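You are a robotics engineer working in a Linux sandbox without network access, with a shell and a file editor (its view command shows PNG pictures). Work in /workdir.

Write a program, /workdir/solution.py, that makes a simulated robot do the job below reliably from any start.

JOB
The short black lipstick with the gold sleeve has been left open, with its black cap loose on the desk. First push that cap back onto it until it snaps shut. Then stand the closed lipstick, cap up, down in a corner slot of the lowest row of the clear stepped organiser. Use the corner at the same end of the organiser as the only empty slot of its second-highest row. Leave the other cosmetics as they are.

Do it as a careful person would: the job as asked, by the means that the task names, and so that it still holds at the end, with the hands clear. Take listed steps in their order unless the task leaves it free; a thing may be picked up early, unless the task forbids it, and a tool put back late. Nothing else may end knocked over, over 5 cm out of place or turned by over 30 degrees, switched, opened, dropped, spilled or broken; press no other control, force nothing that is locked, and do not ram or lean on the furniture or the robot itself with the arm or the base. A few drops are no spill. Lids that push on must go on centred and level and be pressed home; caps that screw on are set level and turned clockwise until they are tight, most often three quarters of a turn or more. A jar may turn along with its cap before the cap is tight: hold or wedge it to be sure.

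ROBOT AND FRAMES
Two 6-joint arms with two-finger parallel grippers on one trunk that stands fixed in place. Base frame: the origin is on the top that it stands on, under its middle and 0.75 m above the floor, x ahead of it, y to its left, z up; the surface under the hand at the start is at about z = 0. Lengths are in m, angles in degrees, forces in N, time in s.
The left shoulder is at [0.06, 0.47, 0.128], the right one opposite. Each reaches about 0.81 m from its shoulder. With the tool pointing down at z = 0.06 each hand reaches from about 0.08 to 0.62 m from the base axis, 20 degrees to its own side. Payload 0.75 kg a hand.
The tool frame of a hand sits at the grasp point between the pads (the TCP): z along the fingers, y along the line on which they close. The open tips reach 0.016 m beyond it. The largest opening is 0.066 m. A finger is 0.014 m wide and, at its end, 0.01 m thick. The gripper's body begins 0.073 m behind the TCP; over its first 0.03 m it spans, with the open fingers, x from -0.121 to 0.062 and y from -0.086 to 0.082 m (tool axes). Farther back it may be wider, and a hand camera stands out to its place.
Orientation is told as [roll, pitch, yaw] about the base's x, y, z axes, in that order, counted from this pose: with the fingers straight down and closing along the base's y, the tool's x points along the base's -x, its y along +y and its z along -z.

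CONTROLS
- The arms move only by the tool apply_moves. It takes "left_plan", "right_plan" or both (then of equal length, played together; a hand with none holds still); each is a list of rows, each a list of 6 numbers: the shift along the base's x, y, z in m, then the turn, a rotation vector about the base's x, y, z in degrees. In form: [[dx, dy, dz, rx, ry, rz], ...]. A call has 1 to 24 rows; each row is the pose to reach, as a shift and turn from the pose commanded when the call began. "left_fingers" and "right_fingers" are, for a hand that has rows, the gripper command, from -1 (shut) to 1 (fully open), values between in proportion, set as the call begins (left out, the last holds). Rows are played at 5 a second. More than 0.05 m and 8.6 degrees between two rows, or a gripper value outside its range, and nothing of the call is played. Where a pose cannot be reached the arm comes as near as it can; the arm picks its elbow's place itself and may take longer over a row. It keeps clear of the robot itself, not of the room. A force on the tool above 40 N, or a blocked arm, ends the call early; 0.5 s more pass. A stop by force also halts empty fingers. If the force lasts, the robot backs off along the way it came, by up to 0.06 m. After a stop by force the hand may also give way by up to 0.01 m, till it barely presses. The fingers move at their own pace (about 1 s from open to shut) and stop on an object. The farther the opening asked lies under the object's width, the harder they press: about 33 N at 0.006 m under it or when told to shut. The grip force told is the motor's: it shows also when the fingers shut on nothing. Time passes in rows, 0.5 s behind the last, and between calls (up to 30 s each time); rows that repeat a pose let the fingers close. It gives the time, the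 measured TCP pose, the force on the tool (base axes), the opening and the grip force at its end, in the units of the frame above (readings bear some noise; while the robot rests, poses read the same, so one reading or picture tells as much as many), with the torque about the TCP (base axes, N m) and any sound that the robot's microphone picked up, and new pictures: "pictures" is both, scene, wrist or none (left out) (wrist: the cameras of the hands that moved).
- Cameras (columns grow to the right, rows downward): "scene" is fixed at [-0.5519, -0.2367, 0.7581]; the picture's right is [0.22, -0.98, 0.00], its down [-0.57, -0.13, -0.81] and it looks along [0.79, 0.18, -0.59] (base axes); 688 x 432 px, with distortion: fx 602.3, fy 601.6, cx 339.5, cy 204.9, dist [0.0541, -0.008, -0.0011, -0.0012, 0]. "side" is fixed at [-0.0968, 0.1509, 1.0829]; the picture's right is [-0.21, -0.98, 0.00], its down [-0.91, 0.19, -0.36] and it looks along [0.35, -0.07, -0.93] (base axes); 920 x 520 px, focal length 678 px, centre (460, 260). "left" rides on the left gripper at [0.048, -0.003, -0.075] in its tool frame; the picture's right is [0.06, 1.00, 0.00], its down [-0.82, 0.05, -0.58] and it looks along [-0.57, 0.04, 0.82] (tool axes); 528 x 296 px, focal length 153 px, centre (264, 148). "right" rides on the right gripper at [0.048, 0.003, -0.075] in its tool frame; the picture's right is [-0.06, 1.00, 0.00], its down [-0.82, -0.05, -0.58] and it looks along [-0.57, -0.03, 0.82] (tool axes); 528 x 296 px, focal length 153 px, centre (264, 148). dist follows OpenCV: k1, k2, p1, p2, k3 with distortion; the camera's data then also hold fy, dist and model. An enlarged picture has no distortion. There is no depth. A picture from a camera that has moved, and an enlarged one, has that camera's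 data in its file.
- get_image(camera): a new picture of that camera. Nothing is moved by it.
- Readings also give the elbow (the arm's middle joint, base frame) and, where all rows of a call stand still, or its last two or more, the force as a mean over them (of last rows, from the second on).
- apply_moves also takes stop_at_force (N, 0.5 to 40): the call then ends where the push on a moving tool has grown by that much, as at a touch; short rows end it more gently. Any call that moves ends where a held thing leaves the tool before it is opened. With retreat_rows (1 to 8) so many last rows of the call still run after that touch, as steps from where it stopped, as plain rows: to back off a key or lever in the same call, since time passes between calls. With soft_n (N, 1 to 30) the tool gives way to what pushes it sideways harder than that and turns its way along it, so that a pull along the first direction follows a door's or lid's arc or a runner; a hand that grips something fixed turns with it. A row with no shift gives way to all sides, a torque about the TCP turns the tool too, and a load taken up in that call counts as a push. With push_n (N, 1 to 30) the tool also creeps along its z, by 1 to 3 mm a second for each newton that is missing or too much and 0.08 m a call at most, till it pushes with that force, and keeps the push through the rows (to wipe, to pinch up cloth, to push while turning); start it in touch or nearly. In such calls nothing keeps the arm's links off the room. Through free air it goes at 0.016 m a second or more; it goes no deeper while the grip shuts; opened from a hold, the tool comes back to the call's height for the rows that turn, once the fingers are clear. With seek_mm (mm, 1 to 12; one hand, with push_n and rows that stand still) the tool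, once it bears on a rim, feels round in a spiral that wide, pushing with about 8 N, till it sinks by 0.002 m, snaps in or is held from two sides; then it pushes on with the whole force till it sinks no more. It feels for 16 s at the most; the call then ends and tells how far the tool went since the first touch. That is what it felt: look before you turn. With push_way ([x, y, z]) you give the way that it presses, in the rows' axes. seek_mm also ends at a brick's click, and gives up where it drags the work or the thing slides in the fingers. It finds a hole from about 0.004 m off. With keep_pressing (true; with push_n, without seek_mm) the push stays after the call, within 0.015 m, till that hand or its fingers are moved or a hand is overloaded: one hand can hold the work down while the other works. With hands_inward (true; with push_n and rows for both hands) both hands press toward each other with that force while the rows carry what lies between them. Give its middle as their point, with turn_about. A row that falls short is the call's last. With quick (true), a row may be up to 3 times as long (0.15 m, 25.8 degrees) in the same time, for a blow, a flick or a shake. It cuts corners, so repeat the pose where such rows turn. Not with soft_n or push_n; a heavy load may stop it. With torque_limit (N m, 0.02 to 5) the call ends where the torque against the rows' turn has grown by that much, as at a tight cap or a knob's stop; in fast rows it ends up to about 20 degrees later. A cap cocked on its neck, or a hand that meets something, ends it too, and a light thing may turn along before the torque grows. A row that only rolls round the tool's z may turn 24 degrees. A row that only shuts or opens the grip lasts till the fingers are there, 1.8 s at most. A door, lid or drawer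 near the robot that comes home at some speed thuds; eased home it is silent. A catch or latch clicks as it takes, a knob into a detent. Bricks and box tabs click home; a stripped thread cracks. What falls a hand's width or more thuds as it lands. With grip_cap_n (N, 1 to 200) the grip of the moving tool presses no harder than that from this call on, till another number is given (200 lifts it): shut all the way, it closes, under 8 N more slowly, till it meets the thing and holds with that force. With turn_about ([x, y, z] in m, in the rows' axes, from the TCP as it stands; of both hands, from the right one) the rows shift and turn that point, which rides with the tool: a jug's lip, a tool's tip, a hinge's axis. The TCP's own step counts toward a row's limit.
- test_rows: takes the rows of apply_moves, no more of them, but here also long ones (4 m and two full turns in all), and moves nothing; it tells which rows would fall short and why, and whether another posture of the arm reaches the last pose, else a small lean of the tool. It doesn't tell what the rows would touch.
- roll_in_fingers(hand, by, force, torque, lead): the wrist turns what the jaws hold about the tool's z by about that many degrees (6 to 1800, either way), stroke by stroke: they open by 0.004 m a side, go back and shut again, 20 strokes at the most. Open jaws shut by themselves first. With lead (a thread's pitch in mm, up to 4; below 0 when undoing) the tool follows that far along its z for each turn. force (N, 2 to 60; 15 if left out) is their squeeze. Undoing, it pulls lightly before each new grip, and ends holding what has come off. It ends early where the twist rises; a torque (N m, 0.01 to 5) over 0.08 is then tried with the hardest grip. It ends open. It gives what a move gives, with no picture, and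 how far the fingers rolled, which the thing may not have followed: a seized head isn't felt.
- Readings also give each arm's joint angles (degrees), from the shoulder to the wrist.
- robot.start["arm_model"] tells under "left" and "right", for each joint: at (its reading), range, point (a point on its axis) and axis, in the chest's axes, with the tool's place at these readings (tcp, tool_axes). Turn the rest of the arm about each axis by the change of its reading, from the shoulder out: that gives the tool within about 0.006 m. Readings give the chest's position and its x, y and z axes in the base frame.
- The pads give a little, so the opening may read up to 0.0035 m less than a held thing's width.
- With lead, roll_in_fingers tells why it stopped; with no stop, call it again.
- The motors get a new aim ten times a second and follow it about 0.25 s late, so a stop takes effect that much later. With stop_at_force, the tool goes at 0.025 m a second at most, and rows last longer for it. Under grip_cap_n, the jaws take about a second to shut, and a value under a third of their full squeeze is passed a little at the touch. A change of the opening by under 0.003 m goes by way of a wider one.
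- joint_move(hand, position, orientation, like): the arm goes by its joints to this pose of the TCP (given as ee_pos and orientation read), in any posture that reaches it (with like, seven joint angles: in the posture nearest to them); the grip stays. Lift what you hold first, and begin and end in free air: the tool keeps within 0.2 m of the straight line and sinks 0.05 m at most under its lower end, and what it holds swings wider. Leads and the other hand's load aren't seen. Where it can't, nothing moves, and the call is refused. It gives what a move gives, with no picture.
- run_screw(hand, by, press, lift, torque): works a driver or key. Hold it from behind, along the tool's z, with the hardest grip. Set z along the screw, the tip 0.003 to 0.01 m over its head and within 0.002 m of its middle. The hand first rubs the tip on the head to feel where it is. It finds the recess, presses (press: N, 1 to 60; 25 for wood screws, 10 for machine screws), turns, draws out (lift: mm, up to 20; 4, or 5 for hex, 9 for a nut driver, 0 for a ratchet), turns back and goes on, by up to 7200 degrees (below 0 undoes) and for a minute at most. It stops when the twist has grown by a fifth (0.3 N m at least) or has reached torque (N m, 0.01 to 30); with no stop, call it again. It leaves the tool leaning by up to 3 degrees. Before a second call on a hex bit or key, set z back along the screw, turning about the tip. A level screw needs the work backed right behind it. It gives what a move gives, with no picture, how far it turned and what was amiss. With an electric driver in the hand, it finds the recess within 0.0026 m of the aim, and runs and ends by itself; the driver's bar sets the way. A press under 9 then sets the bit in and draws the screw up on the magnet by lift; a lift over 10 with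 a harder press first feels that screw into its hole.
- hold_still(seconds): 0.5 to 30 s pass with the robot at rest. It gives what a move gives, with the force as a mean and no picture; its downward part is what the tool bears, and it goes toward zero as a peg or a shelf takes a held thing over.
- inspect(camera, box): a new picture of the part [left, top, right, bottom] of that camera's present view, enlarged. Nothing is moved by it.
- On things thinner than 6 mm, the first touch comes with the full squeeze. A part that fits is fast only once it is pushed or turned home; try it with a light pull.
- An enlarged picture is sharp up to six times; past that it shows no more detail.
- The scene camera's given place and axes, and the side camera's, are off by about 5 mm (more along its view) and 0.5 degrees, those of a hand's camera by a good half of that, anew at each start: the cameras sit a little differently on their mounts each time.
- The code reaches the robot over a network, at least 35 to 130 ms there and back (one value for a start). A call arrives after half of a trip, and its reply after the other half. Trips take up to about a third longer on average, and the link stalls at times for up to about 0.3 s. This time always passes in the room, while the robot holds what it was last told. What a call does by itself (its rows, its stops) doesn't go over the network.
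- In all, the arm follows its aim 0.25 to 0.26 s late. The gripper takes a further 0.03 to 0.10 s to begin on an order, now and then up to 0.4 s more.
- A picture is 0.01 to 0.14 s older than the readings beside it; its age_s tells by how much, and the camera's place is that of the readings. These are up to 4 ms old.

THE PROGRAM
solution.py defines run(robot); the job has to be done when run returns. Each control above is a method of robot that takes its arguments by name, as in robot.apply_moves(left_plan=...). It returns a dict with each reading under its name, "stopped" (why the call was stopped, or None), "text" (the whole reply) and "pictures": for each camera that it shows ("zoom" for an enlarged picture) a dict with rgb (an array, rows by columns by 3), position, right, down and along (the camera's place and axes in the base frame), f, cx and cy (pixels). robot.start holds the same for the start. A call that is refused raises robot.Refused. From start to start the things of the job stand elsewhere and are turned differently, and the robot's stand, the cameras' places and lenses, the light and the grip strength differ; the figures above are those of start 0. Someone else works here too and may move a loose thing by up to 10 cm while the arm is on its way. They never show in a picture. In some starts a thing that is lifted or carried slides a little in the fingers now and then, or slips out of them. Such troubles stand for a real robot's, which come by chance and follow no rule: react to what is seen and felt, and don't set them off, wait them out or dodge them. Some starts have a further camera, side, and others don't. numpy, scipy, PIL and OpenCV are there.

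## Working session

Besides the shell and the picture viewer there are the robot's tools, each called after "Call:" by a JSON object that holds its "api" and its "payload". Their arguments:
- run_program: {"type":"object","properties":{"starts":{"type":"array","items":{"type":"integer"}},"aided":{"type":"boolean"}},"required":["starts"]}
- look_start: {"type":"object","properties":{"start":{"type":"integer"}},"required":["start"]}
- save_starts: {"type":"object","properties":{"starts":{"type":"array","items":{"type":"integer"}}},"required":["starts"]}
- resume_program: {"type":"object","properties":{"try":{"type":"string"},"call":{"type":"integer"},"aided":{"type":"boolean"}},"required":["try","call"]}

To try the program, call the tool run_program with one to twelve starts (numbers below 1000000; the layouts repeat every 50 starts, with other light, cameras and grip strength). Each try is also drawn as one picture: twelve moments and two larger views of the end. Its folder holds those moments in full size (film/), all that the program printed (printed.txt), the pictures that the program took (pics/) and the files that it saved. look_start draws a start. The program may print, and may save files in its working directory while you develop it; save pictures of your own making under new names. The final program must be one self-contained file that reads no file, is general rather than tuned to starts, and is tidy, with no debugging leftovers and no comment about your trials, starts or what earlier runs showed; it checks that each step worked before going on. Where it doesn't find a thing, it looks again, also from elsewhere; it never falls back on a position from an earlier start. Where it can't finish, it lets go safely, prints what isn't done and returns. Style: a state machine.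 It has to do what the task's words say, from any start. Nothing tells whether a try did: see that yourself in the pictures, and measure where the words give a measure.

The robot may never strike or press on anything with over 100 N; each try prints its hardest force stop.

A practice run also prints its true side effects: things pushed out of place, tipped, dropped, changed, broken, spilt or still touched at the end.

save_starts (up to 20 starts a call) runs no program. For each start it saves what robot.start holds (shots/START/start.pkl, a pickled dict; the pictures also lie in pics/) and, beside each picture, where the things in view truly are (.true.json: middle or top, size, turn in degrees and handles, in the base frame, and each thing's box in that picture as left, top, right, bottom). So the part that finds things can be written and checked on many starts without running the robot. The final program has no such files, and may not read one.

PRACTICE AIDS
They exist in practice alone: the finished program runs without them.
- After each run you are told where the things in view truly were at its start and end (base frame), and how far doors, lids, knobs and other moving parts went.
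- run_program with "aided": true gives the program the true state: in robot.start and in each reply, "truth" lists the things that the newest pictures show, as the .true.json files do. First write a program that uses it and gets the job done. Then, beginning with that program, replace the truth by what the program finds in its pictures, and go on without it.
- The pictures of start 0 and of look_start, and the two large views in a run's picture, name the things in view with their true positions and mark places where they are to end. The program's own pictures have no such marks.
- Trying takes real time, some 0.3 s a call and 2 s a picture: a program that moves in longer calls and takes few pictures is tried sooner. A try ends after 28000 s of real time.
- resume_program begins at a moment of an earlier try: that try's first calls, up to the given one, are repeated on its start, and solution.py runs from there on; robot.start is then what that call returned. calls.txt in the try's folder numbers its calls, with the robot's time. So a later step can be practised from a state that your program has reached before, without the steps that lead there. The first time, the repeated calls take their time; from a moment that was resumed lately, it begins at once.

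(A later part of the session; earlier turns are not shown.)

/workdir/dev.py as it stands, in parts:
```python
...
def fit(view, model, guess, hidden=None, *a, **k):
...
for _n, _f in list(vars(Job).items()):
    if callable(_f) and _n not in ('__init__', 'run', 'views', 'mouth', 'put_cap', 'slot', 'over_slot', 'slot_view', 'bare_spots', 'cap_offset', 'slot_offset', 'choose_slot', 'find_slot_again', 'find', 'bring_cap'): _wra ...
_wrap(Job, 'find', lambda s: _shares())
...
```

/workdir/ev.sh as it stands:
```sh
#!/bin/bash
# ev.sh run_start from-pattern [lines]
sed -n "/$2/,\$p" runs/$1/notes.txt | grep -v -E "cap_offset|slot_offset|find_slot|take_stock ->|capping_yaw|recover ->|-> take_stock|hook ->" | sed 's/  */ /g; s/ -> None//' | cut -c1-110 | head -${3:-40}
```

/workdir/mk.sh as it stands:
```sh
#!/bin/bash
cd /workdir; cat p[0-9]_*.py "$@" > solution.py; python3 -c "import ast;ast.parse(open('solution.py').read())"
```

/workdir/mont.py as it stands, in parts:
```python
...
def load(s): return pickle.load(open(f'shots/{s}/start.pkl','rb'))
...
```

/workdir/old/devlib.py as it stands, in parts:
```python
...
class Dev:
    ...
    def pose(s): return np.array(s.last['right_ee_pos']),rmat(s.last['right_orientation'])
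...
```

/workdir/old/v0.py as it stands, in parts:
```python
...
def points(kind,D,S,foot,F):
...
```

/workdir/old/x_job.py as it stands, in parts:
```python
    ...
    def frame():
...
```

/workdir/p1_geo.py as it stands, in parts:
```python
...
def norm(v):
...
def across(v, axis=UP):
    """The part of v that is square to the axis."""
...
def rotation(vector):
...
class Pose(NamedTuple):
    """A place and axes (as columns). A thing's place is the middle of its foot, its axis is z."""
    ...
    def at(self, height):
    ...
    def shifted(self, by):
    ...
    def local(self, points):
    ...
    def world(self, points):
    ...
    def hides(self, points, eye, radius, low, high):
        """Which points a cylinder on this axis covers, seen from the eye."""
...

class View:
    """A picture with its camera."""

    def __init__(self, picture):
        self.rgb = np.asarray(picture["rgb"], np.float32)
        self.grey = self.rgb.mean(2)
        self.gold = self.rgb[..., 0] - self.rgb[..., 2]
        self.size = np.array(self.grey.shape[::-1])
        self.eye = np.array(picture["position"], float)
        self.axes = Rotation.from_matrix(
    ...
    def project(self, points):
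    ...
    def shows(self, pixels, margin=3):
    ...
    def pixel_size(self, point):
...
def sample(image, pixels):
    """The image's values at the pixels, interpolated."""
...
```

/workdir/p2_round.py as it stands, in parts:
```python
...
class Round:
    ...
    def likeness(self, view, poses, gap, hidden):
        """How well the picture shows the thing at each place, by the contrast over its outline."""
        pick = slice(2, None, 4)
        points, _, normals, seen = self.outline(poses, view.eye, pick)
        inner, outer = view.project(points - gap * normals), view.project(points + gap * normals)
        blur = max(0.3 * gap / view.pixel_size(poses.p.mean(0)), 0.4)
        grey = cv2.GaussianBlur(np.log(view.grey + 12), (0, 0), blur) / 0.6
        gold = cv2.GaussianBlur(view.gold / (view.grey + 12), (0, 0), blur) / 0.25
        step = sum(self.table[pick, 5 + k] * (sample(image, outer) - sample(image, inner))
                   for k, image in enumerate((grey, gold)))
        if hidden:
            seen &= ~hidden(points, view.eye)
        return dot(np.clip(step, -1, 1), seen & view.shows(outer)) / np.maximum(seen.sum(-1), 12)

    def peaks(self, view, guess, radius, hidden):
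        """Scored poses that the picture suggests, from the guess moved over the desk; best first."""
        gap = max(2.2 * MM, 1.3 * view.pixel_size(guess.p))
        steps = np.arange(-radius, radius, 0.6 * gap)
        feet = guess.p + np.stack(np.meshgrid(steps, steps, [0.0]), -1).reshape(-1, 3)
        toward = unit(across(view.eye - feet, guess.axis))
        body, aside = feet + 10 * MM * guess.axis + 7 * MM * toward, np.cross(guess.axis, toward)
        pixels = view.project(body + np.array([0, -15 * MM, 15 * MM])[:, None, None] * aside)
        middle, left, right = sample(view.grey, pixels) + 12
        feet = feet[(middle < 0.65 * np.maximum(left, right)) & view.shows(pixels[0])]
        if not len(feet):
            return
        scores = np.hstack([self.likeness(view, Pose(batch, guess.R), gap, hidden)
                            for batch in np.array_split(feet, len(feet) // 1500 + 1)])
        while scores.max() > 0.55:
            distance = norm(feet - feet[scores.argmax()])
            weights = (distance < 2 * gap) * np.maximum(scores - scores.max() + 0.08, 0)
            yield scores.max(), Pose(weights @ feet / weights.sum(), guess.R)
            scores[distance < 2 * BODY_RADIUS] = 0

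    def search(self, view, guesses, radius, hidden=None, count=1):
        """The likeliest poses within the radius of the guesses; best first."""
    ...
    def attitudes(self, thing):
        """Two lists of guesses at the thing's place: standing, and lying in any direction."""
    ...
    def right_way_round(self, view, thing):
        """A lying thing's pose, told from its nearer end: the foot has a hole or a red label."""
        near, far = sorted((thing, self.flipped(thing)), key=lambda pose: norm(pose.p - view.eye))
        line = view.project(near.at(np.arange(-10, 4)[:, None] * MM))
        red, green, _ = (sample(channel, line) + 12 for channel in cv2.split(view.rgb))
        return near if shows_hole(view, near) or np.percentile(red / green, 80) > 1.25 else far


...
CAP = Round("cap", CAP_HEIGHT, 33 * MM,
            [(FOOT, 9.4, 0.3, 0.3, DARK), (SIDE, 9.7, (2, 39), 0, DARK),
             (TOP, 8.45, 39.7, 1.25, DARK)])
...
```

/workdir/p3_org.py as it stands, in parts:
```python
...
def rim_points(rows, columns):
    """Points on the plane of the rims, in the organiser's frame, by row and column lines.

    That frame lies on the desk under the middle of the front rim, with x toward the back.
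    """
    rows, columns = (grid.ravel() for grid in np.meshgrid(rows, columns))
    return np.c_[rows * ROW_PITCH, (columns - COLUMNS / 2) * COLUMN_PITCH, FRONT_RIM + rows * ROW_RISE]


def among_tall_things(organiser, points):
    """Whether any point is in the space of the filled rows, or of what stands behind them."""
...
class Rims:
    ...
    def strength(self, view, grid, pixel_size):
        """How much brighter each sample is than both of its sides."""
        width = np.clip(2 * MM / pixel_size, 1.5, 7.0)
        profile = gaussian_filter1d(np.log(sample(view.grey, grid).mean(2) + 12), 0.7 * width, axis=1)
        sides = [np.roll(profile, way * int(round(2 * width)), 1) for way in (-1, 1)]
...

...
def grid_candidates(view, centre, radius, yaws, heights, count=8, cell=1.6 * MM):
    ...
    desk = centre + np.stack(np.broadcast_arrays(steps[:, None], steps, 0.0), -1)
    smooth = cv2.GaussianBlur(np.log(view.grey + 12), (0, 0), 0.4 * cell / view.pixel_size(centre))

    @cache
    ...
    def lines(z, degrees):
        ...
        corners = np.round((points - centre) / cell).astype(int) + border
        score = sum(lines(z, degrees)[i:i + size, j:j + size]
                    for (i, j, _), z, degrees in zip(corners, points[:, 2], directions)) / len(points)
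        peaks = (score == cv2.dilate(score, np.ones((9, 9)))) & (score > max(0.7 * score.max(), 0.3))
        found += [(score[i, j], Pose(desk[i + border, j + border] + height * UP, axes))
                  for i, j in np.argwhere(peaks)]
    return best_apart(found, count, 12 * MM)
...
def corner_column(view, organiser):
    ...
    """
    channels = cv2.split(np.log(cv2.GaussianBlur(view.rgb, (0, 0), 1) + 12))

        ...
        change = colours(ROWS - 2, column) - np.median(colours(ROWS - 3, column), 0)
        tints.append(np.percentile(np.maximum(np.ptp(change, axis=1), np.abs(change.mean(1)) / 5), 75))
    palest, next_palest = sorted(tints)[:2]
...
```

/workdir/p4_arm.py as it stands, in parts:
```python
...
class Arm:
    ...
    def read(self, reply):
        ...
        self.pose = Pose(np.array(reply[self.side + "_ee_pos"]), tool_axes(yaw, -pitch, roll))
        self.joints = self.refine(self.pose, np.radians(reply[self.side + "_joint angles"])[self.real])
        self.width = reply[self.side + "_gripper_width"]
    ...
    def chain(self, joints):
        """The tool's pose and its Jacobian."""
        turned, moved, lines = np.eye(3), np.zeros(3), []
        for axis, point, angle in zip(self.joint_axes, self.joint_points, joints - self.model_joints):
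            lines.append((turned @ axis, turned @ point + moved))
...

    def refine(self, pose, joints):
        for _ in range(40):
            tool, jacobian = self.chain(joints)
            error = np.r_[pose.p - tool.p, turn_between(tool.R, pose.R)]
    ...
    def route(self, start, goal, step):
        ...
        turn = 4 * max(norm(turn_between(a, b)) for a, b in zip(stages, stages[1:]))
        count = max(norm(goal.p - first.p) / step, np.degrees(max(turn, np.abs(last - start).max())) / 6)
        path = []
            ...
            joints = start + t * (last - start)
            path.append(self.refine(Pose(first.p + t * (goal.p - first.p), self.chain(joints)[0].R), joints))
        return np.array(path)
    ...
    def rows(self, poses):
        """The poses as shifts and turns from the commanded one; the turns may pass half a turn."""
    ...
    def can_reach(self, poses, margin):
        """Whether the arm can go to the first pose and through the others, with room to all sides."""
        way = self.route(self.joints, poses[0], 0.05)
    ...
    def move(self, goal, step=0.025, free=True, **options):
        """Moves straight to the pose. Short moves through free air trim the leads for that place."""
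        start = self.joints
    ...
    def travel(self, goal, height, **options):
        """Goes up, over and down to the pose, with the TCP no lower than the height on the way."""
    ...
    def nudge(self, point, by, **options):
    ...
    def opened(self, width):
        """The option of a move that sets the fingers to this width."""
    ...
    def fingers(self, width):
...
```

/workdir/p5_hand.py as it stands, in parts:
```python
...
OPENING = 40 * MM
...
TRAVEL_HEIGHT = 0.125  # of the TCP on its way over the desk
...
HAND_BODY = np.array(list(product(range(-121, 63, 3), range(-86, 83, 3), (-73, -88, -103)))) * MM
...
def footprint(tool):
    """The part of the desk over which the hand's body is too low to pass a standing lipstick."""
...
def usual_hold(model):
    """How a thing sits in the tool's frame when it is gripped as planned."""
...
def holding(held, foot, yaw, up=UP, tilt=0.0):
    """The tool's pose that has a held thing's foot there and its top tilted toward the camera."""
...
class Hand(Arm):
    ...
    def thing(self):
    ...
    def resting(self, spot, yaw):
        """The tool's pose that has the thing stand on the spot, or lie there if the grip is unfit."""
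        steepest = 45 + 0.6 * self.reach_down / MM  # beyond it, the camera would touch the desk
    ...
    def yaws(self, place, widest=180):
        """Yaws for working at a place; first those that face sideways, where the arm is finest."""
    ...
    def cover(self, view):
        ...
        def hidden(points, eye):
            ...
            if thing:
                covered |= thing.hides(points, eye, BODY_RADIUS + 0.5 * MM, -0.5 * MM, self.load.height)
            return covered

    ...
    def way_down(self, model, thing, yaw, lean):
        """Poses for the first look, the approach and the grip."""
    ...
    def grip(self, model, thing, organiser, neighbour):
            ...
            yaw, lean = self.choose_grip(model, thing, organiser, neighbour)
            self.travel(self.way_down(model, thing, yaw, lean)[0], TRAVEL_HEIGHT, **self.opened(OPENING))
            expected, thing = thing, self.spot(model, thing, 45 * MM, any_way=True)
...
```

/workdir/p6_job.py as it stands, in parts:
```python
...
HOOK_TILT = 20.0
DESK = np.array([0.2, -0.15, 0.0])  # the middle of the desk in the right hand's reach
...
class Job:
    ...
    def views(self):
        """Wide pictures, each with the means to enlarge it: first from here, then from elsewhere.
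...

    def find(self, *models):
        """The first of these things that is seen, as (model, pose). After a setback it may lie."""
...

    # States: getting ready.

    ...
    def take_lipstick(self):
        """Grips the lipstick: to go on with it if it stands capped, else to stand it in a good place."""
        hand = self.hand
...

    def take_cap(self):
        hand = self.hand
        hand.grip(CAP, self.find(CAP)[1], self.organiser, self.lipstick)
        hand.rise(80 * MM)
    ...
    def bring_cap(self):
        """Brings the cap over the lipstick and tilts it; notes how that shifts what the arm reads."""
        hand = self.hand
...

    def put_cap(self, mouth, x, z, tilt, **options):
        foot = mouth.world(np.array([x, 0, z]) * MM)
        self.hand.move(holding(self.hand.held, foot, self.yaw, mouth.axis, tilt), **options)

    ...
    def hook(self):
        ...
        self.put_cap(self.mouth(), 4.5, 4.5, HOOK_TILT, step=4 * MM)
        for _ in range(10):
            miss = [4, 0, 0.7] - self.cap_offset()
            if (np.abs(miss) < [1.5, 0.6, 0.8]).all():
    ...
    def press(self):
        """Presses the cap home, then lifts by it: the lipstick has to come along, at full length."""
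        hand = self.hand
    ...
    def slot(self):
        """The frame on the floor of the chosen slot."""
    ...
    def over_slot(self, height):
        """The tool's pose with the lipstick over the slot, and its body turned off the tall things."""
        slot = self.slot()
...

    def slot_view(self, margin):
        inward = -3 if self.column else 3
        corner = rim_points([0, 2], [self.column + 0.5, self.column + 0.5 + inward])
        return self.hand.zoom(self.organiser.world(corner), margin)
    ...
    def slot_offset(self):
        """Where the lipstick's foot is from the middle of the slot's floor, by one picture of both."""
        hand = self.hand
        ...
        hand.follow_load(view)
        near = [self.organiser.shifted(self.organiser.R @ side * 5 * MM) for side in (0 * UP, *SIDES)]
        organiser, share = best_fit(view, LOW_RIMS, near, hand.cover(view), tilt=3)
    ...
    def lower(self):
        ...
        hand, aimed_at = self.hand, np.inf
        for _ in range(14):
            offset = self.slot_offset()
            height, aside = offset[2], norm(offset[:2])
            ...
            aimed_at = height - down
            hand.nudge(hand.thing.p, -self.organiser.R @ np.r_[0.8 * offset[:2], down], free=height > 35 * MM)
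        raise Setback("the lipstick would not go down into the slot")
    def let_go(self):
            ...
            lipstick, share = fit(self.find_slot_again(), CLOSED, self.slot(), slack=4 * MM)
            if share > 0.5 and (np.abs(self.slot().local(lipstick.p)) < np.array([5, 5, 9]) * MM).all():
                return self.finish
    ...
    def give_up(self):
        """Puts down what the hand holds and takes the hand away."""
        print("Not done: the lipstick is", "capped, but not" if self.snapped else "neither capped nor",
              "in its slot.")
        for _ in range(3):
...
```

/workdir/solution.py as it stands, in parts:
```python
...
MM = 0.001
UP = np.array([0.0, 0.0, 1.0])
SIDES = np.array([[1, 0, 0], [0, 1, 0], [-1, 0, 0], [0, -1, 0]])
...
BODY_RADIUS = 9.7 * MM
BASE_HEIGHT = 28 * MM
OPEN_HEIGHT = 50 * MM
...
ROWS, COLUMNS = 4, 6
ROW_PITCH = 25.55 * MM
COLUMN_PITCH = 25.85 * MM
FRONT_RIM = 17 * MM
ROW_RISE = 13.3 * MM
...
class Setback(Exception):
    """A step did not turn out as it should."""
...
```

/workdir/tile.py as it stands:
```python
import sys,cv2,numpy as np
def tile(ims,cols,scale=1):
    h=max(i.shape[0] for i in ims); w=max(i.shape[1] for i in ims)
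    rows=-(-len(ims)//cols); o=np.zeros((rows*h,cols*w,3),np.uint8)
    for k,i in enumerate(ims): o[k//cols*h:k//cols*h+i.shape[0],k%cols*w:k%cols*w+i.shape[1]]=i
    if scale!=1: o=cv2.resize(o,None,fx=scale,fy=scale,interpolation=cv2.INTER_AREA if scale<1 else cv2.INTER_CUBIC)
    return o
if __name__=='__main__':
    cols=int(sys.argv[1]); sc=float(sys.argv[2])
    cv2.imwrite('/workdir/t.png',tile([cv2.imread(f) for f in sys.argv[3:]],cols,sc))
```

```bash
cd /workdir && cp p[0-9]_*.py dev.py keep3/ && python3 - <<'E'
def sub(f,a,b):
    t=open(f).read(); assert t.count(a)==1,(f,a,t.count(a)); open(f,'w').write(t.replace(a,b))
f='p2_round.py'
sub(f,'"""Scored poses that the picture suggests, from the guess moved over the desk; best first."""','"""Scored poses that the picture suggests, from the guess moved over the desk."""')
f='p3_org.py'
sub(f,'''    return np.c_[rows * ROW_PITCH, (columns - COLUMNS / 2) * COLUMN_PITCH, FRONT_RIM + rows * ROW_RISE]''',
'''    return np.c_[rows * ROW_PITCH, (columns - COLUMNS / 2) * COLUMN_PITCH,
                 FRONT_RIM + rows * ROW_RISE]''')
sub(f,'''        profile = gaussian_filter1d(np.log(sample(view.grey, grid).mean(2) + 12), 0.7 * width, axis=1)''',
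'''        profile = gaussian_filter1d(shade(sample(view.grey, grid).mean(2)), 0.7 * width, axis=1)''')
sub(f,'''        score = sum(lines(z, degrees)[i:i + size, j:j + size]
                    for (i, j, _), z, degrees in zip(corners, points[:, 2], directions)) / len(points)
        peaks = (score == cv2.dilate(score, np.ones((9, 9)))) & (score > max(0.7 * score.max(), 0.3))
''','''        score = sum(lines(z, degrees)[i:i + size, j:j + size]
                    for (i, j, _), z, degrees in zip(corners, points[:, 2], directions))
        score /= len(points)
        peaks = score == cv2.dilate(score, np.ones((9, 9)))
''')
sub(f,"for i, j in np.argwhere(peaks)]","for i, j in np.argwhere(peaks & (score > max(0.7 * score.max(), 0.3)))]")
sub(f,'''        tints.append(np.percentile(np.maximum(np.ptp(change, axis=1), np.abs(change.mean(1)) / 5), 75))''',
'''        tint = np.maximum(np.ptp(change, axis=1), np.abs(change.mean(1)) / 5)
        tints.append(np.percentile(tint, 75))''')
sub(f,'cv2.GaussianBlur(np.log(view.grey + 12), (0, 0), 0.4 * cell / view.pixel_size(centre))','blurred(shade(view.grey), 0.4 * cell / view.pixel_size(centre))')
sub(f,'np.log(cv2.GaussianBlur(view.rgb, (0, 0), 1) + 12)','shade(blurred(view.rgb, 1))')
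f='p1_geo.py'
sub(f,'''class View:
''','''FLARE = 12  # added to brightness wherever ratios are taken, so that grain in the dark counts little


def shade(brightness):
    return np.log(brightness + FLARE)


def blurred(image, pixels):
    return cv2.GaussianBlur(image, (0, 0), pixels)


class View:
''')
f='p2_round.py'
sub(f,'cv2.GaussianBlur(np.log(view.grey + 12), (0, 0), blur) / 0.6','blurred(shade(view.grey), blur) / 0.6')
sub(f,'cv2.GaussianBlur(view.gold / (view.grey + 12), (0, 0), blur) / 0.25','blurred(view.gold / (view.grey + FLARE), blur) / 0.25')
sub(f,'sample(view.grey, pixels) + 12','sample(view.grey, pixels) + FLARE')
sub(f,'sample(channel, line) + 12','sample(channel, line) + FLARE')
f='p4_arm.py'
sub(f,'''        self.joints = self.refine(self.pose, np.radians(reply[self.side + "_joint angles"])[self.real])''',
'''        angles = np.radians(reply[self.side + "_joint angles"])[self.real]
        self.joints = self.refine(self.pose, angles)''')
sub(f,'''        for axis, point, angle in zip(self.joint_axes, self.joint_points, joints - self.model_joints):''',
'''        changes = joints - self.model_joints
        for axis, point, angle in zip(self.joint_axes, self.joint_points, changes):''')
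sub(f,'''    def refine(self, pose, joints):
''','''    def refine(self, pose, joints):
        """Joint angles for the pose, near the given ones."""
''')
sub(f,'''        count = max(norm(goal.p - first.p) / step, np.degrees(max(turn, np.abs(last - start).max())) / 6)''',
'''        turn = max(turn, np.abs(last - start).max())
        count = max(norm(goal.p - first.p) / step, np.degrees(turn) / 6)''')
sub(f,'''            path.append(self.refine(Pose(first.p + t * (goal.p - first.p), self.chain(joints)[0].R), joints))''',
'''            on_line = Pose(first.p + t * (goal.p - first.p), self.chain(joints)[0].R)
            path.append(self.refine(on_line, joints))''')
sub(f,'"""Whether the arm can go to the first pose and through the others, with room to all sides."""','"""Whether the arm can go to the first pose and on through the others, with a margin."""')
sub(f,'"""Moves straight to the pose. Short moves through free air trim the leads for that place."""','"""Moves straight to the pose. Short moves through free air trim the leads."""')
f='p5_hand.py'
sub(f,'"""The tool\'s pose that has the thing stand on the spot, or lie there if the grip is unfit."""','"""The tool\'s pose that stands the thing on the spot, or lays it if the grip is unfit."""')
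sub(f,'''                covered |= thing.hides(points, eye, BODY_RADIUS + 0.5 * MM, -0.5 * MM, self.load.height)''',
'''                covered |= thing.hides(points, eye, BODY_RADIUS + 0.5 * MM, -0.5 * MM,
                                       self.load.height)''')
sub(f,'''            self.travel(self.way_down(model, thing, yaw, lean)[0], TRAVEL_HEIGHT, **self.opened(OPENING))''',
'''            first_look = self.way_down(model, thing, yaw, lean)[0]
            self.travel(first_look, TRAVEL_HEIGHT, **self.opened(OPENING))''')
f='p6_job.py'
t=open(f).read(); a=t.index('    def find(self'); b=t.index('    # States: getting ready.')
t=t[:a]+'''    def candidates(self, view, model, lying):
        """A few likely poses in a wide picture, short of the tall things."""
        poses = model.search(view, model.attitudes(Pose(DESK))[lying], 0.3, count=8)
        return [pose for pose in poses if not among_tall_things(self.organiser, pose.p)][:4]

    def find(self, *models):
        """The first of these things that is seen, as (model, pose). After a setback it may lie."""
        for view, zoom in self.views():
            for lying, model in product((False, True) if self.setbacks else (False,), models):
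                for guess in self.candidates(view, model, lying):
                    close = zoom([guess.p, guess.at(model.height)], 20 * MM)
                    for place in model.search(close, model.attitudes(guess)[lying], 8 * MM):
                        if fit(close, model, place, slack=3 * MM, tilt=3)[1] > 0.8:
                            return model, place
        raise Setback(f"the {models[0].name} is nowhere to be seen")

    def bare_spots(self):
        """Places and yaws to set the load down where the desk is bare; last, where it came from."""
        hand = self.hand
        waist = across(hand.joint_points[0])
        spots = sorted((waist + radius * rotation(np.radians(bearing) * UP)[:, 0]
                        for radius in (0.25, 0.28) for bearing in range(60, 101, 8)),
                       key=lambda spot: norm(spot - hand.pose.p))
        patch = np.array(list(product(range(-64, 65, 2), range(-64, 65, 2), [0]))) * MM
        for view, _ in self.views():
            detail = np.abs(blurred(shade(view.grey), 1.5) - blurred(shade(view.grey), 4))
            taken = np.float32((detail > 0.06) | (view.grey < 0.7 * np.median(view.grey)))
            for room, spot in product((65 * MM, 45 * MM), spots):
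                around = spot + patch[norm(patch) < room]
                for yaw in hand.yaws(spot, widest=90):
                    pixels = view.project(np.vstack([around, footprint(hand.resting(spot, yaw))]))
                    if view.shows(pixels).all() and sample(taken, pixels).max() < 0.5:
                        yield spot, yaw
        yield from product([hand.origin], hand.yaws(hand.origin))

    def capping_yaw(self, place):
        """A yaw at which the hand has room to put the cap on a lipstick at that place, or None."""
        hand = self.hand
        held = hand.held if hand.load is CAP else usual_hold(CAP)
        steps = ((0.1, 0), (OPEN_HEIGHT + 15 * MM, HOOK_TILT), (OPEN_HEIGHT, HOOK_TILT),
                 (BASE_HEIGHT, 0))
        for yaw in hand.yaws(place, widest=90):
            poses = [holding(held, place + z * UP, yaw, UP, tilt) for z, tilt in steps]
            if (not among_tall_things(self.organiser, poses[-1].world(HAND_BODY))
                    and hand.can_reach(poses, 18 * MM)):
                return yaw
        return None

'''+t[b:]
open(f,'w').write(t)
sub(f,'"""Grips the lipstick: to go on with it if it stands capped, else to stand it in a good place."""','"""Grips the lipstick: to go on if it stands capped, else to stand it in a good place."""')
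sub(f,'"""Brings the cap over the lipstick and tilts it; notes how that shifts what the arm reads."""','"""Brings the cap over the lipstick and tilts it; notes how that shifts the readings."""')
sub(f,'"""Presses the cap home, then lifts by it: the lipstick has to come along, at full length."""','"""Presses the cap home, then lifts by it: the lipstick has to come along, fully shut."""')
sub(f,'"""The tool\'s pose with the lipstick over the slot, and its body turned off the tall things."""','"""The tool\'s pose with the lipstick over the slot, turned away from the tall things."""')
sub(f,'"""Where the lipstick\'s foot is from the middle of the slot\'s floor, by one picture of both."""','"""Where the lipstick\'s foot is from the slot\'s floor, by one picture of both."""')
sub(f,'''        near = [self.organiser.shifted(self.organiser.R @ side * 5 * MM) for side in (0 * UP, *SIDES)]''',
'''        known = self.organiser
        near = [known, *(known.shifted(known.R @ side * 5 * MM) for side in SIDES)]''')
sub(f,'''            hand.nudge(hand.thing.p, -self.organiser.R @ np.r_[0.8 * offset[:2], down], free=height > 35 * MM)''',
'''            step = -self.organiser.R @ np.r_[0.8 * offset[:2], down]
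            hand.nudge(hand.thing.p, step, free=height > 35 * MM)''')
sub(f,'''            if share > 0.5 and (np.abs(self.slot().local(lipstick.p)) < np.array([5, 5, 9]) * MM).all():''',
'''            if share > 0.5 and (np.abs(self.slot().local(lipstick.p)) / MM < [5, 5, 9]).all():''')
sub(f,'''        print("Not done: the lipstick is", "capped, but not" if self.snapped else "neither capped nor",
              "in its slot.")''','''        how_far = "capped, but not" if self.snapped else "neither capped nor"
        print(f"Not done: the lipstick is {how_far} in its slot.")''')
sub(f,'''    def take_cap(self):
''','''    def take_cap(self):
        """Grips the cap, lifts it and sees how it sits in the fingers."""
''')
sub(f,'''    def put_cap(self, mouth, x, z, tilt, **options):
''','''    def put_cap(self, mouth, x, z, tilt, **options):
        """Moves the cap's opening to x and z, in mm in that frame."""
''')
sub(f,'''    def slot_view(self, margin):
''','''    def slot_view(self, margin):
        """A close picture of the slot's half of the two lowest rows."""
''')
sub('dev.py',"'find', 'bring_cap')","'find', 'bring_cap', 'candidates')")
E
awk 'length>100 {print FILENAME":"FNR": "$0}' p[0-9]_*.py; grep -n "GaussianBlur\|+ 12" p[0-9]_*.py; ./mk.sh; python3 - <<'E'
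import ast,re
src=open('/workdir/solution.py').read(); tree=ast.parse(src)
names=[n.name for n in ast.walk(tree) if isinstance(n,(ast.FunctionDef,ast.ClassDef))]
names+=[t.id for n in ast.walk(tree) if isinstance(n,ast.Assign) for t in ast.walk(n.targets[0]) if isinstance(t,ast.Name) and t.id.isupper()]
names+=[(a.asname or a.name) for n in ast.walk(tree) if isinstance(n,(ast.Import,ast.ImportFrom)) for a in n.names]
print('used once:',[n for n in set(names) if len(re.findall(r'\b%s\b'%n,src))<2], len(src.splitlines()))
E
grep cap_offset runs/034_start188/notes.txt | sed 's/  */ /g' | cut -c1-150
```

```text
p1_geo.py:101:    return cv2.GaussianBlur(image, (0, 0), pixels)
p5_hand.py:108:        view = self.zoom([guess.p, guess.at(model.height)], radius + 12 * MM)
p6_job.py:178:            hand.move(hand.resting(spot + 12 * MM * UP, yaw), step=0.008, free=False)
used once: [] 1357
#79 t=76 cap_offset -> [ 4.5 -1.1 4.3] lip P[ 13.4 -99.2 -6.1] ax[ 0.9 -1.9] capTilt [19.5 0.3] cap=0.96 open=0.95
#81 t=78 cap_offset -> [ 4. -0.4 1.7] lip P[ 13.6 -99.2 -6. ] ax[ 0.9 -1.9] capTilt [19.7 -0.1] cap=0.96 open=0.94
#83 t=80 cap_offset -> [3.9 0.1 1.9] lip P[ 13.7 -99.4 -6. ] ax[ 0.8 -1.9] capTilt [19.8 -0. ] cap=0.96 open=0.95
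#85 t=81 cap_offset -> [ 4.1 -0.3 -0.3] lip P[ 13.5 -99.2 -5.8] ax[ 0.8 -2. ] capTilt [19.8 -0.3] cap=0.96 open=0.94
#87 t=83 cap_offset -> [ 4. 0.3 -0.6] lip P[ 13.9 -99.3 -5.6] ax[ 1.5 -3.1] capTilt [20.4 -1.5] cap=0.96 open=0.96
#89 t=85 cap_offset -> [ 3.9 0.3 -0.6] lip P[ 13.6 -99.4 -5.9] ax[ 0.9 -2.9] capTilt [19.8 -1.2] cap=0.98 open=0.96
#91 t=87 cap_offset -> [ 4. 0.4 -0.4] lip P[ 13.7 -99.4 -5.9] ax[ 0.9 -2.4] capTilt [19.8 -0.5] cap=0.96 open=0.95
#93 t=88 cap_offset -> [ 4. 0.6 -0.2] lip P[ 13.5 -99.5 -6. ] ax[ 0.8 -2. ] capTilt [19.8 -0.2] cap=0.98 open=0.96
#95 t=90 cap_offset -> [3.9 0.5 0.5] lip P[ 13.7 -99.4 -5.9] ax[ 0.9 -2. ] capTilt [19.8 -0.1] cap=0.96 open=0.95
#97 t=92 cap_offset -> [0.6 0.1 0.1] lip P[ 13.8 -99.3 -5.2] ax[ 4.2 -2.3] capTilt [22.8 -1.3] cap=0.96 open=0.95
#99 t=94 cap_offset -> [ 0.7 0. -1.5] lip P[ 13.9 -99.2 -4.9] ax[ 5.4 -1.8] capTilt [23.9 0.3] cap=0.96 open=0.96
#101 t=96 cap_offset -> [ 0.3 0.1 -1.2] lip P[ 13.4 -99.1 -4.9] ax[ 3.2 -1.1] capTilt [15.4 1. ] cap=0.96 open=0.92
#103 t=99 cap_offset -> [ 0.1 0. -2. ] lip P[ 13.2 -99.1 -4.7] ax[ 2.2 -2. ] capTilt [7.3 0. ] cap=0.96 open=0.91
#105 t=101 cap_offset -> [ 0.3 0.1 -6.9] lip P[ 13.5 -98.9 -4.6] ax[ 0.6 -1.8] capTilt [-0.3 0.1] cap=0.98 open=0.88
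#107 t=104 cap_offset -> [ 0.2 0.1 -10.7] lip P[ 14.4 -99.2 -4.2] ax[ 1.2 -2.3] capTilt [ 0.5 -0.5] cap=0.93 open=0.89
```

```bash
cd /workdir && sed -i 's/        for _ in range(10):\n            miss/X/' p6_job.py && python3 - <<'E'
t=open('p6_job.py').read(); a="        for _ in range(10):\n            miss"; assert a in t
open('p6_job.py','w').write(t.replace(a,"        for _ in range(14):\n            miss"))
E
./mk.sh dev.py x_drop.py && python3 -c "import ast;ast.parse(open('solution.py').read())"
```

```text
(no output)
```

Call:
{"api": "run_program", "payload": {"starts": [183,185,187,181], "aided": true}}

```text
start 183: the program ran to its end; ended at 369 s after 177 calls; force stops 0; side effects: none; picture: runs/035_start183/film.png
truly, at the start (base frame, m): black lipstick middle [0.058, -0.227, 0.014], turned -119.0 degrees; front row sixth slot top [0.35, -0.18, 0.003], turned -89.0 degrees; canister lid middle [0.494, 0.618, 0.108], turned -30.0 degrees; lamp head middle [0.55, 0.62, 0.153], turned to -0.1 degrees (shut -15.0, open 50.0); plastic sticker wallet middle [0.353, 0.474, 0.014], turned -72.0 degrees; white charger plug middle [0.573, 0.494, 0.087], turned -131.0 degrees; purple exercise book middle [0.33, 0.442, 0.01], turned -85.0 degrees; white charger cord middle [0.498, 0.566, 0.039]; mint pen cap middle [0.566, 0.321, 0.13], turned -59.0 degrees; colourful sticker magazine middle [0.351, 0.415, 0.006], turned -87.0 degrees; lower puzzle magazine middle [0.343, 0.419, 0.002], turned -87.0 degrees; yellow lamb figure middle [0.526, 0.424, 0.026], turned -55.0 degrees; clear green box lid middle [0.592, 0.434, 0.073], turned to -0.0 degrees (shut 0.0, open 115.0); green-capped pen cap middle [0.552, 0.292, 0.123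], turned -59.0 degrees; red and white canister middle [0.494, 0.618, 0.056], turned -30.0 degrees; clear jar lid middle [0.584, 0.497, 0.055], turned -90.0 degrees
truly, at the end (base frame, m): black lipstick middle [0.35, -0.179, 0.017], turned 80.0 degrees; front row sixth slot top [0.35, -0.18, 0.003], turned -89.0 degrees; canister lid middle [0.494, 0.618, 0.108], turned -30.0 degrees; lamp head middle [0.55, 0.62, 0.153], turned to -0.1 degrees (shut -15.0, open 50.0); plastic sticker wallet middle [0.353, 0.474, 0.014], turned -72.0 degrees; white charger plug middle [0.573, 0.494, 0.087], turned -131.0 degrees; cream jar lid middle [0.298, -0.573, 0.05], turned -115.0 degrees; purple exercise book middle [0.33, 0.442, 0.01], turned -85.0 degrees; white charger cord middle [0.498, 0.566, 0.039]; mint pen cap middle [0.566, 0.321, 0.13], turned -59.0 degrees; colourful sticker magazine middle [0.351, 0.415, 0.006], turned -87.0 degrees; lower puzzle magazine middle [0.343, 0.419, 0.002], turned -87.0 degrees; sweet tub lid middle [0.451, -0.58, 0.109], turned -128.0 degrees; powder compact catch middle [0.378, -0.497, 0.01], slid to -0.0 (shut 0.0, open 0.002); yellow lamb figure middle [0.526, 0.424, 0.026], turned -55.0 degrees; powder compact lid middle [0.4, -0.516, 0.025], turned to 0.1 degrees (shut 0.0, open 100.0)
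truly, parts that move: lamp head turns from -15 (shut) to 50 (open) degrees: -0.1 at the start, -0.1 to -0.1 on the way, -0.1 at the end; clear green box lid turns from 0 (shut) to 115 (open) degrees: -0 at the start, -0 to -0 on the way, -0 at the end; black lipstick sleeve turns from 0 (shut) to 300 (open) degrees: -0 at the start, -0 to 1.8 on the way, 1.5 at the end; black lipstick bullet slides from 0 (shut) to 14 (open) mm: -0 at the start, -0 to 0.1 on the way, 0.1 at the end; powder compact catch slides from 0 (shut) to 2 (open) mm: -0 at the start, -0 to -0 on the way, -0 at the end; powder compact lid turns from 0 (shut) to 100 (open) degrees: 0.1 at the start, 0.1 to 0.1 on the way, 0.1 at the end
take_cap: the cap is not in the fingers
carry: the closed lipstick is not in the fingers
Done: the lipstick is capped and stands in the corner slot.

start 185: the program ran to its end; ended at 501 s after 503 calls; force stops 0; side effects: none; picture: runs/035_start185/film.png
truly, at the start (base frame, m): black lipstick middle [0.004, -0.143, 0.014], turned 127.0 degrees; front row sixth slot top [0.3, -0.18, 0.003], turned -89.0 degrees; canister lid middle [0.444, 0.618, 0.108], turned -30.0 degrees; white charger plug middle [0.523, 0.494, 0.087], turned -131.0 degrees; lamp head middle [0.5, 0.62, 0.153], turned to -0.1 degrees (shut -15.0, open 50.0); white charger cord middle [0.448, 0.566, 0.039]; clear green box lid middle [0.542, 0.434, 0.073], turned to -0.0 degrees (shut 0.0, open 115.0); yellow lamb figure middle [0.476, 0.424, 0.026], turned -55.0 degrees; clear jar lid middle [0.534, 0.497, 0.055], turned -90.0 degrees; mint pen cap middle [0.516, 0.321, 0.13], turned -59.0 degrees; plastic sticker wallet middle [0.303, 0.474, 0.014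], turned -72.0 degrees; short black pen cap middle [0.531, 0.325, 0.123], turned -58.0 degrees; red and white canister middle [0.444, 0.618, 0.056], turned -30.0 degrees; round hamster figure middle [0.496, 0.354, 0.048], turned -62.0 degrees; lamp button middle [0.499, 0.578, 0.041], slid to -0.0 (shut 0.0, open 0.002); green-capped pen cap middle [0.502, 0.292, 0.123], turned -59.0 degrees
truly, at the end (base frame, m): black lipstick middle [-0.01, -0.101, 0.01], turned -160.0 degrees; front row sixth slot top [0.3, -0.18, 0.003], turned -89.0 degrees; canister lid middle [0.444, 0.618, 0.108], turned -30.0 degrees; white charger plug middle [0.523, 0.494, 0.087], turned -131.0 degrees; lamp head middle [0.5, 0.62, 0.153], turned to -0.1 degrees (shut -15.0, open 50.0); white charger cord middle [0.448, 0.566, 0.039]; clear green box lid middle [0.542, 0.434, 0.073], turned to -0.0 degrees (shut 0.0, open 115.0); yellow lamb figure middle [0.476, 0.424, 0.026], turned -55.0 degrees; clear jar lid middle [0.534, 0.497, 0.055], turned -90.0 degrees; mint pen cap middle [0.516, 0.321, 0.13], turned -59.0 degrees; plastic sticker wallet middle [0.303, 0.474, 0.014], turned -72.0 degrees; short black pen cap middle [0.531, 0.325, 0.123], turned -58.0 degrees; red and white canister middle [0.444, 0.618, 0.056], turned -30.0 degrees; lamp button middle [0.499, 0.578, 0.041], slid to -0.0 (shut 0.0, open 0.002); round hamster figure middle [0.496, 0.354, 0.048], turned -62.0 degrees; green-capped pen cap middle [0.502, 0.292, 0.123], turned -59.0 degrees
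truly, parts that move: lamp head turns from -15 (shut) to 50 (open) degrees: -0.1 at the start, -0.1 to -0.1 on the way, -0.1 at the end; clear green box lid turns from 0 (shut) to 115 (open) degrees: -0 at the start, -0 to -0 on the way, -0 at the end; lamp button slides from 0 (shut) to 2 (open) mm: -0 at the start, -0 to -0 on the way, -0 at the end; black lipstick sleeve turns from 0 (shut) to 300 (open) degrees: -0 at the start, -0 to 3.3 on the way, 3.3 at the end; black lipstick bullet slides from 0 (shut) to 14 (open) mm: -0 at the start, -0 to 0.1 on the way, 0.1 at the end
take_cap: the cap is not in the fingers
carry: the closed lipstick is not in the fingers
take_lipstick: the closed lipstick is out of reach
take_lipstick: the closed lipstick is out of reach
take_lipstick: the closed lipstick is out of reach
take_lipstick: the closed lipstick is out of reach
take_lipstick: the closed lipstick is out of reach
Not done: the lipstick is capped, but not in its slot.

start 187: the program ran to its end; ended at 450 s after 236 calls; force stops 0; side effects: none; picture: runs/035_start187/film.png
truly, at the start (base frame, m): black lipstick middle [0.029, -0.251, 0.014], turned -28.0 degrees; front row sixth slot top [0.35, -0.23, 0.003], turned -89.0 degrees; canister lid middle [0.494, 0.568, 0.108], turned -30.0 degrees; lamp head middle [0.55, 0.57, 0.153], turned to -0.1 degrees (shut -15.0, open 50.0); black sunglasses middle [0.548, -0.481, 0.094], turned -98.0 degrees; small wire sunglasses middle [0.528, -0.431, 0.065], turned -90.0 degrees; white charger cord middle [0.498, 0.516, 0.039]; plastic sticker wallet middle [0.353, 0.424, 0.014], turned -72.0 degrees; sweet tub lid middle [0.451, -0.63, 0.109], turned -128.0 degrees; red and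 white canister middle [0.494, 0.568, 0.056], turned -30.0 degrees; green mouse mat middle [0.412, -0.464, 0.001], turned -93.0 degrees; powder compact lid middle [0.4, -0.566, 0.025], turned to 0.1 degrees (shut 0.0, open 100.0); white charger plug middle [0.573, 0.444, 0.087], turned -131.0 degrees; powder compact catch middle [0.378, -0.547, 0.01], slid to -0.0 (shut 0.0, open 0.002); grey-blue glasses sleeve middle [0.593, -0.445, 0.122], turned -90.0 degrees; purple exercise book middle [0.33, 0.392, 0.01], turned -85.0 degrees
truly, at the end (base frame, m): black lipstick middle [0.351, -0.23, 0.017], turned 110.0 degrees; front row sixth slot top [0.35, -0.23, 0.003], turned -89.0 degrees; canister lid middle [0.494, 0.568, 0.108], turned -30.0 degrees; lamp head middle [0.55, 0.57, 0.153], turned to -0.1 degrees (shut -15.0, open 50.0); white charger cord middle [0.498, 0.516, 0.039]; plastic sticker wallet middle [0.353, 0.424, 0.014], turned -72.0 degrees; red and white canister middle [0.494, 0.568, 0.056], turned -30.0 degrees; white charger plug middle [0.573, 0.444, 0.087], turned -131.0 degrees; purple exercise book middle [0.33, 0.392, 0.01], turned -85.0 degrees; colourful sticker magazine middle [0.351, 0.365, 0.006], turned -87.0 degrees; lamp neck middle [0.575, 0.589, 0.101], turned to -0.0 degrees (shut -25.0, open 40.0); lower puzzle magazine middle [0.343, 0.369, 0.002], turned -87.0 degrees; clear jar lid middle [0.584, 0.447, 0.055], turned -90.0 degrees; yellow lamb figure middle [0.526, 0.374, 0.026], turned -55.0 degrees; yellow lip gloss middle [0.328, -0.328, 0.011], turned -102.0 degrees; yellow lip gloss wand middle [0.349, -0.332, 0.011], turned -102.0 degrees
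truly, parts that move: lamp head turns from -15 (shut) to 50 (open) degrees: -0.1 at the start, -0.1 to -0.1 on the way, -0.1 at the end; powder compact lid turns from 0 (shut) to 100 (open) degrees: 0.1 at the start, 0.1 to 0.1 on the way, 0.1 at the end; powder compact catch slides from 0 (shut) to 2 (open) mm: -0 at the start, -0 to -0 on the way, -0 at the end; black lipstick sleeve turns from 0 (shut) to 300 (open) degrees: -0 at the start, -0 to 1.1 on the way, 1.1 at the end; black lipstick bullet slides from 0 (shut) to 14 (open) mm: -0 at the start, -0 to -0 on the way, 0 at the end; lamp neck turns from -25 (shut) to 40 (open) degrees: -0 at the start, -0 to -0 on the way, -0 at the end; clear green box lid turns from 0 (shut) to 115 (open) degrees: -0 at the start, -0 to -0 on the way, -0 at the end; red and white lipstick sleeve turns from 0 (shut) to 300 (open) degrees: 0 at the start, 0 to 0 on the way, 0 at the end
take_cap: the cap is not in the fingers
carry: the closed lipstick is not in the fingers
take_stock: the arm stopped short: out of reach
Done: the lipstick is capped and stands in the corner slot.

start 181: the program ran to its end; ended at 566 s after 326 calls; force stops 0; side effects: none; picture: runs/035_start181/film.png
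truly, at the start (base frame, m): black lipstick middle [0.006, -0.217, 0.014], turned -100.0 degrees; front row sixth slot top [0.3, -0.23, 0.003], turned -89.0 degrees; canister lid middle [0.444, 0.568, 0.108], turned -30.0 degrees; lamp head middle [0.5, 0.57, 0.153], turned to -0.1 degrees (shut -15.0, open 50.0); white charger cord middle [0.448, 0.516, 0.039]; white charger plug middle [0.523, 0.444, 0.087], turned -131.0 degrees; red and white canister middle [0.444, 0.568, 0.056], turned -30.0 degrees; lamp button middle [0.499, 0.528, 0.041], slid to -0.0 (shut 0.0, open 0.002); clear jar lid middle [0.534, 0.447, 0.055], turned -90.0 degrees; lamp neck middle [0.525, 0.589, 0.101], turned to -0.0 degrees (shut -25.0, open 40.0); clear green box lid middle [0.542, 0.384, 0.073], turned to -0.0 degrees (shut 0.0, open 115.0); plastic sticker wallet middle [0.303, 0.424, 0.014], turned -72.0 degrees; yellow lamb figure middle [0.476, 0.374, 0.026], turned -55.0 degrees; clear plastic jar middle [0.534, 0.447, 0.029], turned -90.0 degrees; burger desk lamp middle [0.517, 0.54, 0.021], turned -90.0 degrees; purple exercise book middle [0.28, 0.392, 0.01], turned -85.0 degrees
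truly, at the end (base frame, m): black lipstick middle [0.3, -0.229, 0.017], turned 157.0 degrees; front row sixth slot top [0.3, -0.23, 0.003], turned -89.0 degrees; canister lid middle [0.444, 0.568, 0.108], turned -30.0 degrees; lamp head middle [0.5, 0.57, 0.153], turned to -0.1 degrees (shut -15.0, open 50.0); white charger cord middle [0.448, 0.516, 0.039]; white charger plug middle [0.523, 0.444, 0.087], turned -131.0 degrees; red and white canister middle [0.444, 0.568, 0.056], turned -30.0 degrees; lamp button middle [0.499, 0.528, 0.041], slid to -0.0 (shut 0.0, open 0.002); clear jar lid middle [0.534, 0.447, 0.055], turned -90.0 degrees; lamp neck middle [0.525, 0.589, 0.101], turned to -0.0 degrees (shut -25.0, open 40.0); clear green box lid middle [0.542, 0.384, 0.073], turned to -0.0 degrees (shut 0.0, open 115.0); plastic sticker wallet middle [0.303, 0.424, 0.014], turned -72.0 degrees; yellow lamb figure middle [0.476, 0.374, 0.026], turned -55.0 degrees; clear plastic jar middle [0.534, 0.447, 0.029], turned -90.0 degrees; burger desk lamp middle [0.517, 0.54, 0.021], turned -90.0 degrees; purple exercise book middle [0.28, 0.392, 0.01], turned -85.0 degrees
truly, parts that move: lamp head turns from -15 (shut) to 50 (open) degrees: -0.1 at the start, -0.1 to -0.1 on the way, -0.1 at the end; lamp button slides from 0 (shut) to 2 (open) mm: -0 at the start, -0 to -0 on the way, -0 at the end; lamp neck turns from -25 (shut) to 40 (open) degrees: -0 at the start, -0 to -0 on the way, -0 at the end; clear green box lid turns from 0 (shut) to 115 (open) degrees: -0 at the start, -0 to -0 on the way, -0 at the end; black lipstick sleeve turns from 0 (shut) to 300 (open) degrees: -0 at the start, -0 to 2.4 on the way, 2.4 at the end; black lipstick bullet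 slides from 0 (shut) to 14 (open) mm: -0 at the start, -0 to 0.1 on the way, 0.1 at the end
take_cap: row 1 steps farther than a row can; nothing moved
carry: row 1 steps farther than a row can; nothing moved
Done: the lipstick is capped and stands in the corner slot.
```

```bash
cd /workdir; grep -h check_way_up runs/035_*/notes.txt | sed 's/  */ /g' | cut -c1-120; python3 -c "
import numpy as np
r=np.random.default_rng(181); r.uniform(.7,1); r.uniform(.45,.9); k=r.normal(0,.008,2); print('kick x3',np.linalg.norm(3*k))"; grep -B3 -A3 "take_stock : the arm" runs/035_start187/notes.txt | sed 's/  */ /g' | cut -c1-140; grep -B1 "SETBACK in find" runs/035_start187/notes.txt | cut -c1-140;  ./ev.sh 035_start185 "FORCED" 22
```

```text
#53 t=70 check_way_up -> None held P[-2.5 0.6 -8.3] ax[12.7 -0.4] w=18.5 cap=0.98
#95 t=154 check_way_up -> None held P[27.2 0.6 22.5] ax[-53.6 -0.2] w=18.7 cap=1.00
#150 t=217 check_way_up -> None held P[ 6.9 0.5 32.7] ax[-13.2 -0. ] w=18.8 cap=1.00
#42 t=54 check_way_up -> None held P[10.9 1.3 31.4] ax[-14.1 0.3] w=19.2 cap=1.00
#190 t=105 check_way_up -> None held P[ 35.6 0.2 -11.6] ax[-46.6 2.9] w=18.2 cap=0.89
#225 t=169 check_way_up -> None held P[27. 2.2 21.1] ax[-53.7 -0.2] w=18.4 cap=1.00
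#290 t=309 check_way_up -> None held P[ 8. 2.2 31.9] ax[-13.6 -0.1] w=18.4 cap=1.00
#49 t=76 check_way_up -> None held P[28.6 -0.7 21.6] ax[-53.6 1.7] w=18.1 cap=0.97
#84 t=135 check_way_up -> None held P[ 9.2 0.2 32.4] ax[-13.6 -0.2] w=18.9 cap=1.00
kick x3 0.05940325551342359
#159 t=257 set_down -> take_stock 
#189 t=384 SETBACK in find : the arm stopped short: out of reach | open=0.35
#64 t=46 FORCED DROP take_cap [ 80.5 -55.2 114.3]
#65 t=47 SETBACK in measure_load : the cap is not in the fingers | cap=0.98
#68 t=48 find -> open lipstick P[ 1.6 -135.4 0. ] ax[0. 0.] open=0.94
#75 t=48 find -> cap P[ 40.1 -70.4 9.7] ax[46.4 33.7] cap=1.00
#93 t=48 choose_grip -> 216.0 35 
#96 t=71 spot -> P[ 78.1 -68.8 10.8] ax[-49.7 -28.3] cap=1.00
#120 t=71 choose_grip -> -150.3 35 
#122 t=77 spot -> P[ 78.4 -68.1 10.8] ax[-49.7 -28.5] cap=1.00
#147 t=77 choose_grip -> -150.2 35 
#149 t=82 spot -> P[ 78.3 -68. 10.9] ax[-49.7 -28.4] cap=1.00
#174 t=82 choose_grip -> -150.2 35 
#176 t=86 spot -> P[ 78.3 -68.1 10.6] ax[-49.6 -28.5] cap=1.00
#179 t=90 spot -> P[ 81.1 -66.8 11.8] ax[-49.5 -28.7] cap=1.00
#185 t=98 spot -> P[ 81.6 -64.9 12.2] ax[-49.6 -28.6] cap=0.99
#186 t=100 grip held P[ 33.4 -0. -10.4] ax[-47. -0.] w=18.2 cap=0.99
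#189 t=105 measure_load held P[ 35.6 0.2 -11.6] ax[-46.6 2.9] w=18.2 cap=0.89
#190 t=105 check_way_up held P[ 35.6 0.2 -11.6] ax[-46.6 2.9] w=18.2 cap=0.89
#197 t=123 measure_load held P[ 36.2 1.7 -11.3] ax[-46.7 0.8] w=18.3 cap=1.00
#199 t=128 push [ 101.9 -179.5 24.5] F[-0.92, -1.1, 4.19]
#204 t=135 find -> open lipstick P[ 1.6 -135.4 0. ] ax[0. 0.] open=0.94
#210 t=135 find -> cap P[ 59.4 -193.6 9.7] ax[38.3 42.6] cap=1.00
#211 t=135 choose_grip -> 48.0 -20.0 
```

```bash
cd /workdir && python3 - <<'E'
import pickle,numpy as np
L=pickle.load(open('runs/035_start187/log.pkl','rb'))
for i in range(157,200):
    n,k,o=L[i]
    if n in('apply_moves','joint_move'):
        t=o['text']; j=t.find('out of reach')
        print(i,n,np.round(np.array(o['right_ee_pos'])*1000),o['right_orientation'], t[j:j+160].replace('\n',' ') if j>=0 else '')
    elif n!='test_rows': print(i,n[:3],k.get('camera'),end='; ')
E
sed -n '/#189 /,$p' runs/035_start187/notes.txt | head -4 | sed 's/  */ /g' | cut -c1-120; python3 pv.py 035_start187 160 175 > /dev/null; python3 -c "
import cv2; im=cv2.imread('t.png'); cv2.imwrite('t.png',cv2.resize(im,None,fx=.7,fy=.7,interpolation=cv2.INTER_AREA))"
```

```text
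157 apply_moves [ 116. -218.   62.] [5.0, -69.6, -62.6] 
158 apply_moves [ 115. -218.  139.] [4.8, -70.3, -62.5] 
159 joint_move [ 115. -218.  139.] [4.7, -70.3, -62.5] 
160 get scene; 161 ins scene; 162 ins scene; 163 ins scene; 164 ins scene; 165 ins scene; 166 ins scene; 167 ins scene; 168 get side; 169 ins side; 170 ins side; 171 ins side; 172 ins side; 173 ins side; 174 ins side; 175 ins side; 176 ins side; 177 ins side; 178 ins side; 179 ins side; 180 ins side; 181 ins side; 182 ins side; 183 get right; 184 apply_moves [ 115. -218.  180.] [4.2, -71.2, -61.7] out of reach, approached as far as the arm can: row 5 (row 5: joint 5 at its end (1 is at the shoulder); short by 0.004 m and 0.0 degrees) right joints allow a 
189 apply_moves [ 127. -230.  185.] [4.1, -70.5, -61.7] 
190 joint_move [ 127. -231.  184.] [4.5, -70.5, -62.1] 
191 get scene; 192 ins scene; 194 apply_moves [ 122. -232.  144.] [-0.2, -25.0, -17.6] 
195 ins right; 197 apply_moves [ 122. -233.  100.] [-2.3, -15.7, -16.9] 
198 ins right; 199 apply_moves [ 121. -231.   69.] [-1.7, -15.8, -17.0] 
#189 t=384 SETBACK in find : the arm stopped short: out of reach | open=0.35
#190 t=385 recover -> take_stock 
#192 t=385 find -> closed lipstick P[ 134.1 -235.6 0. ] ax[0. 0.] clos=0.90
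#192 t=385 take_stock -> take_lipstick 
```

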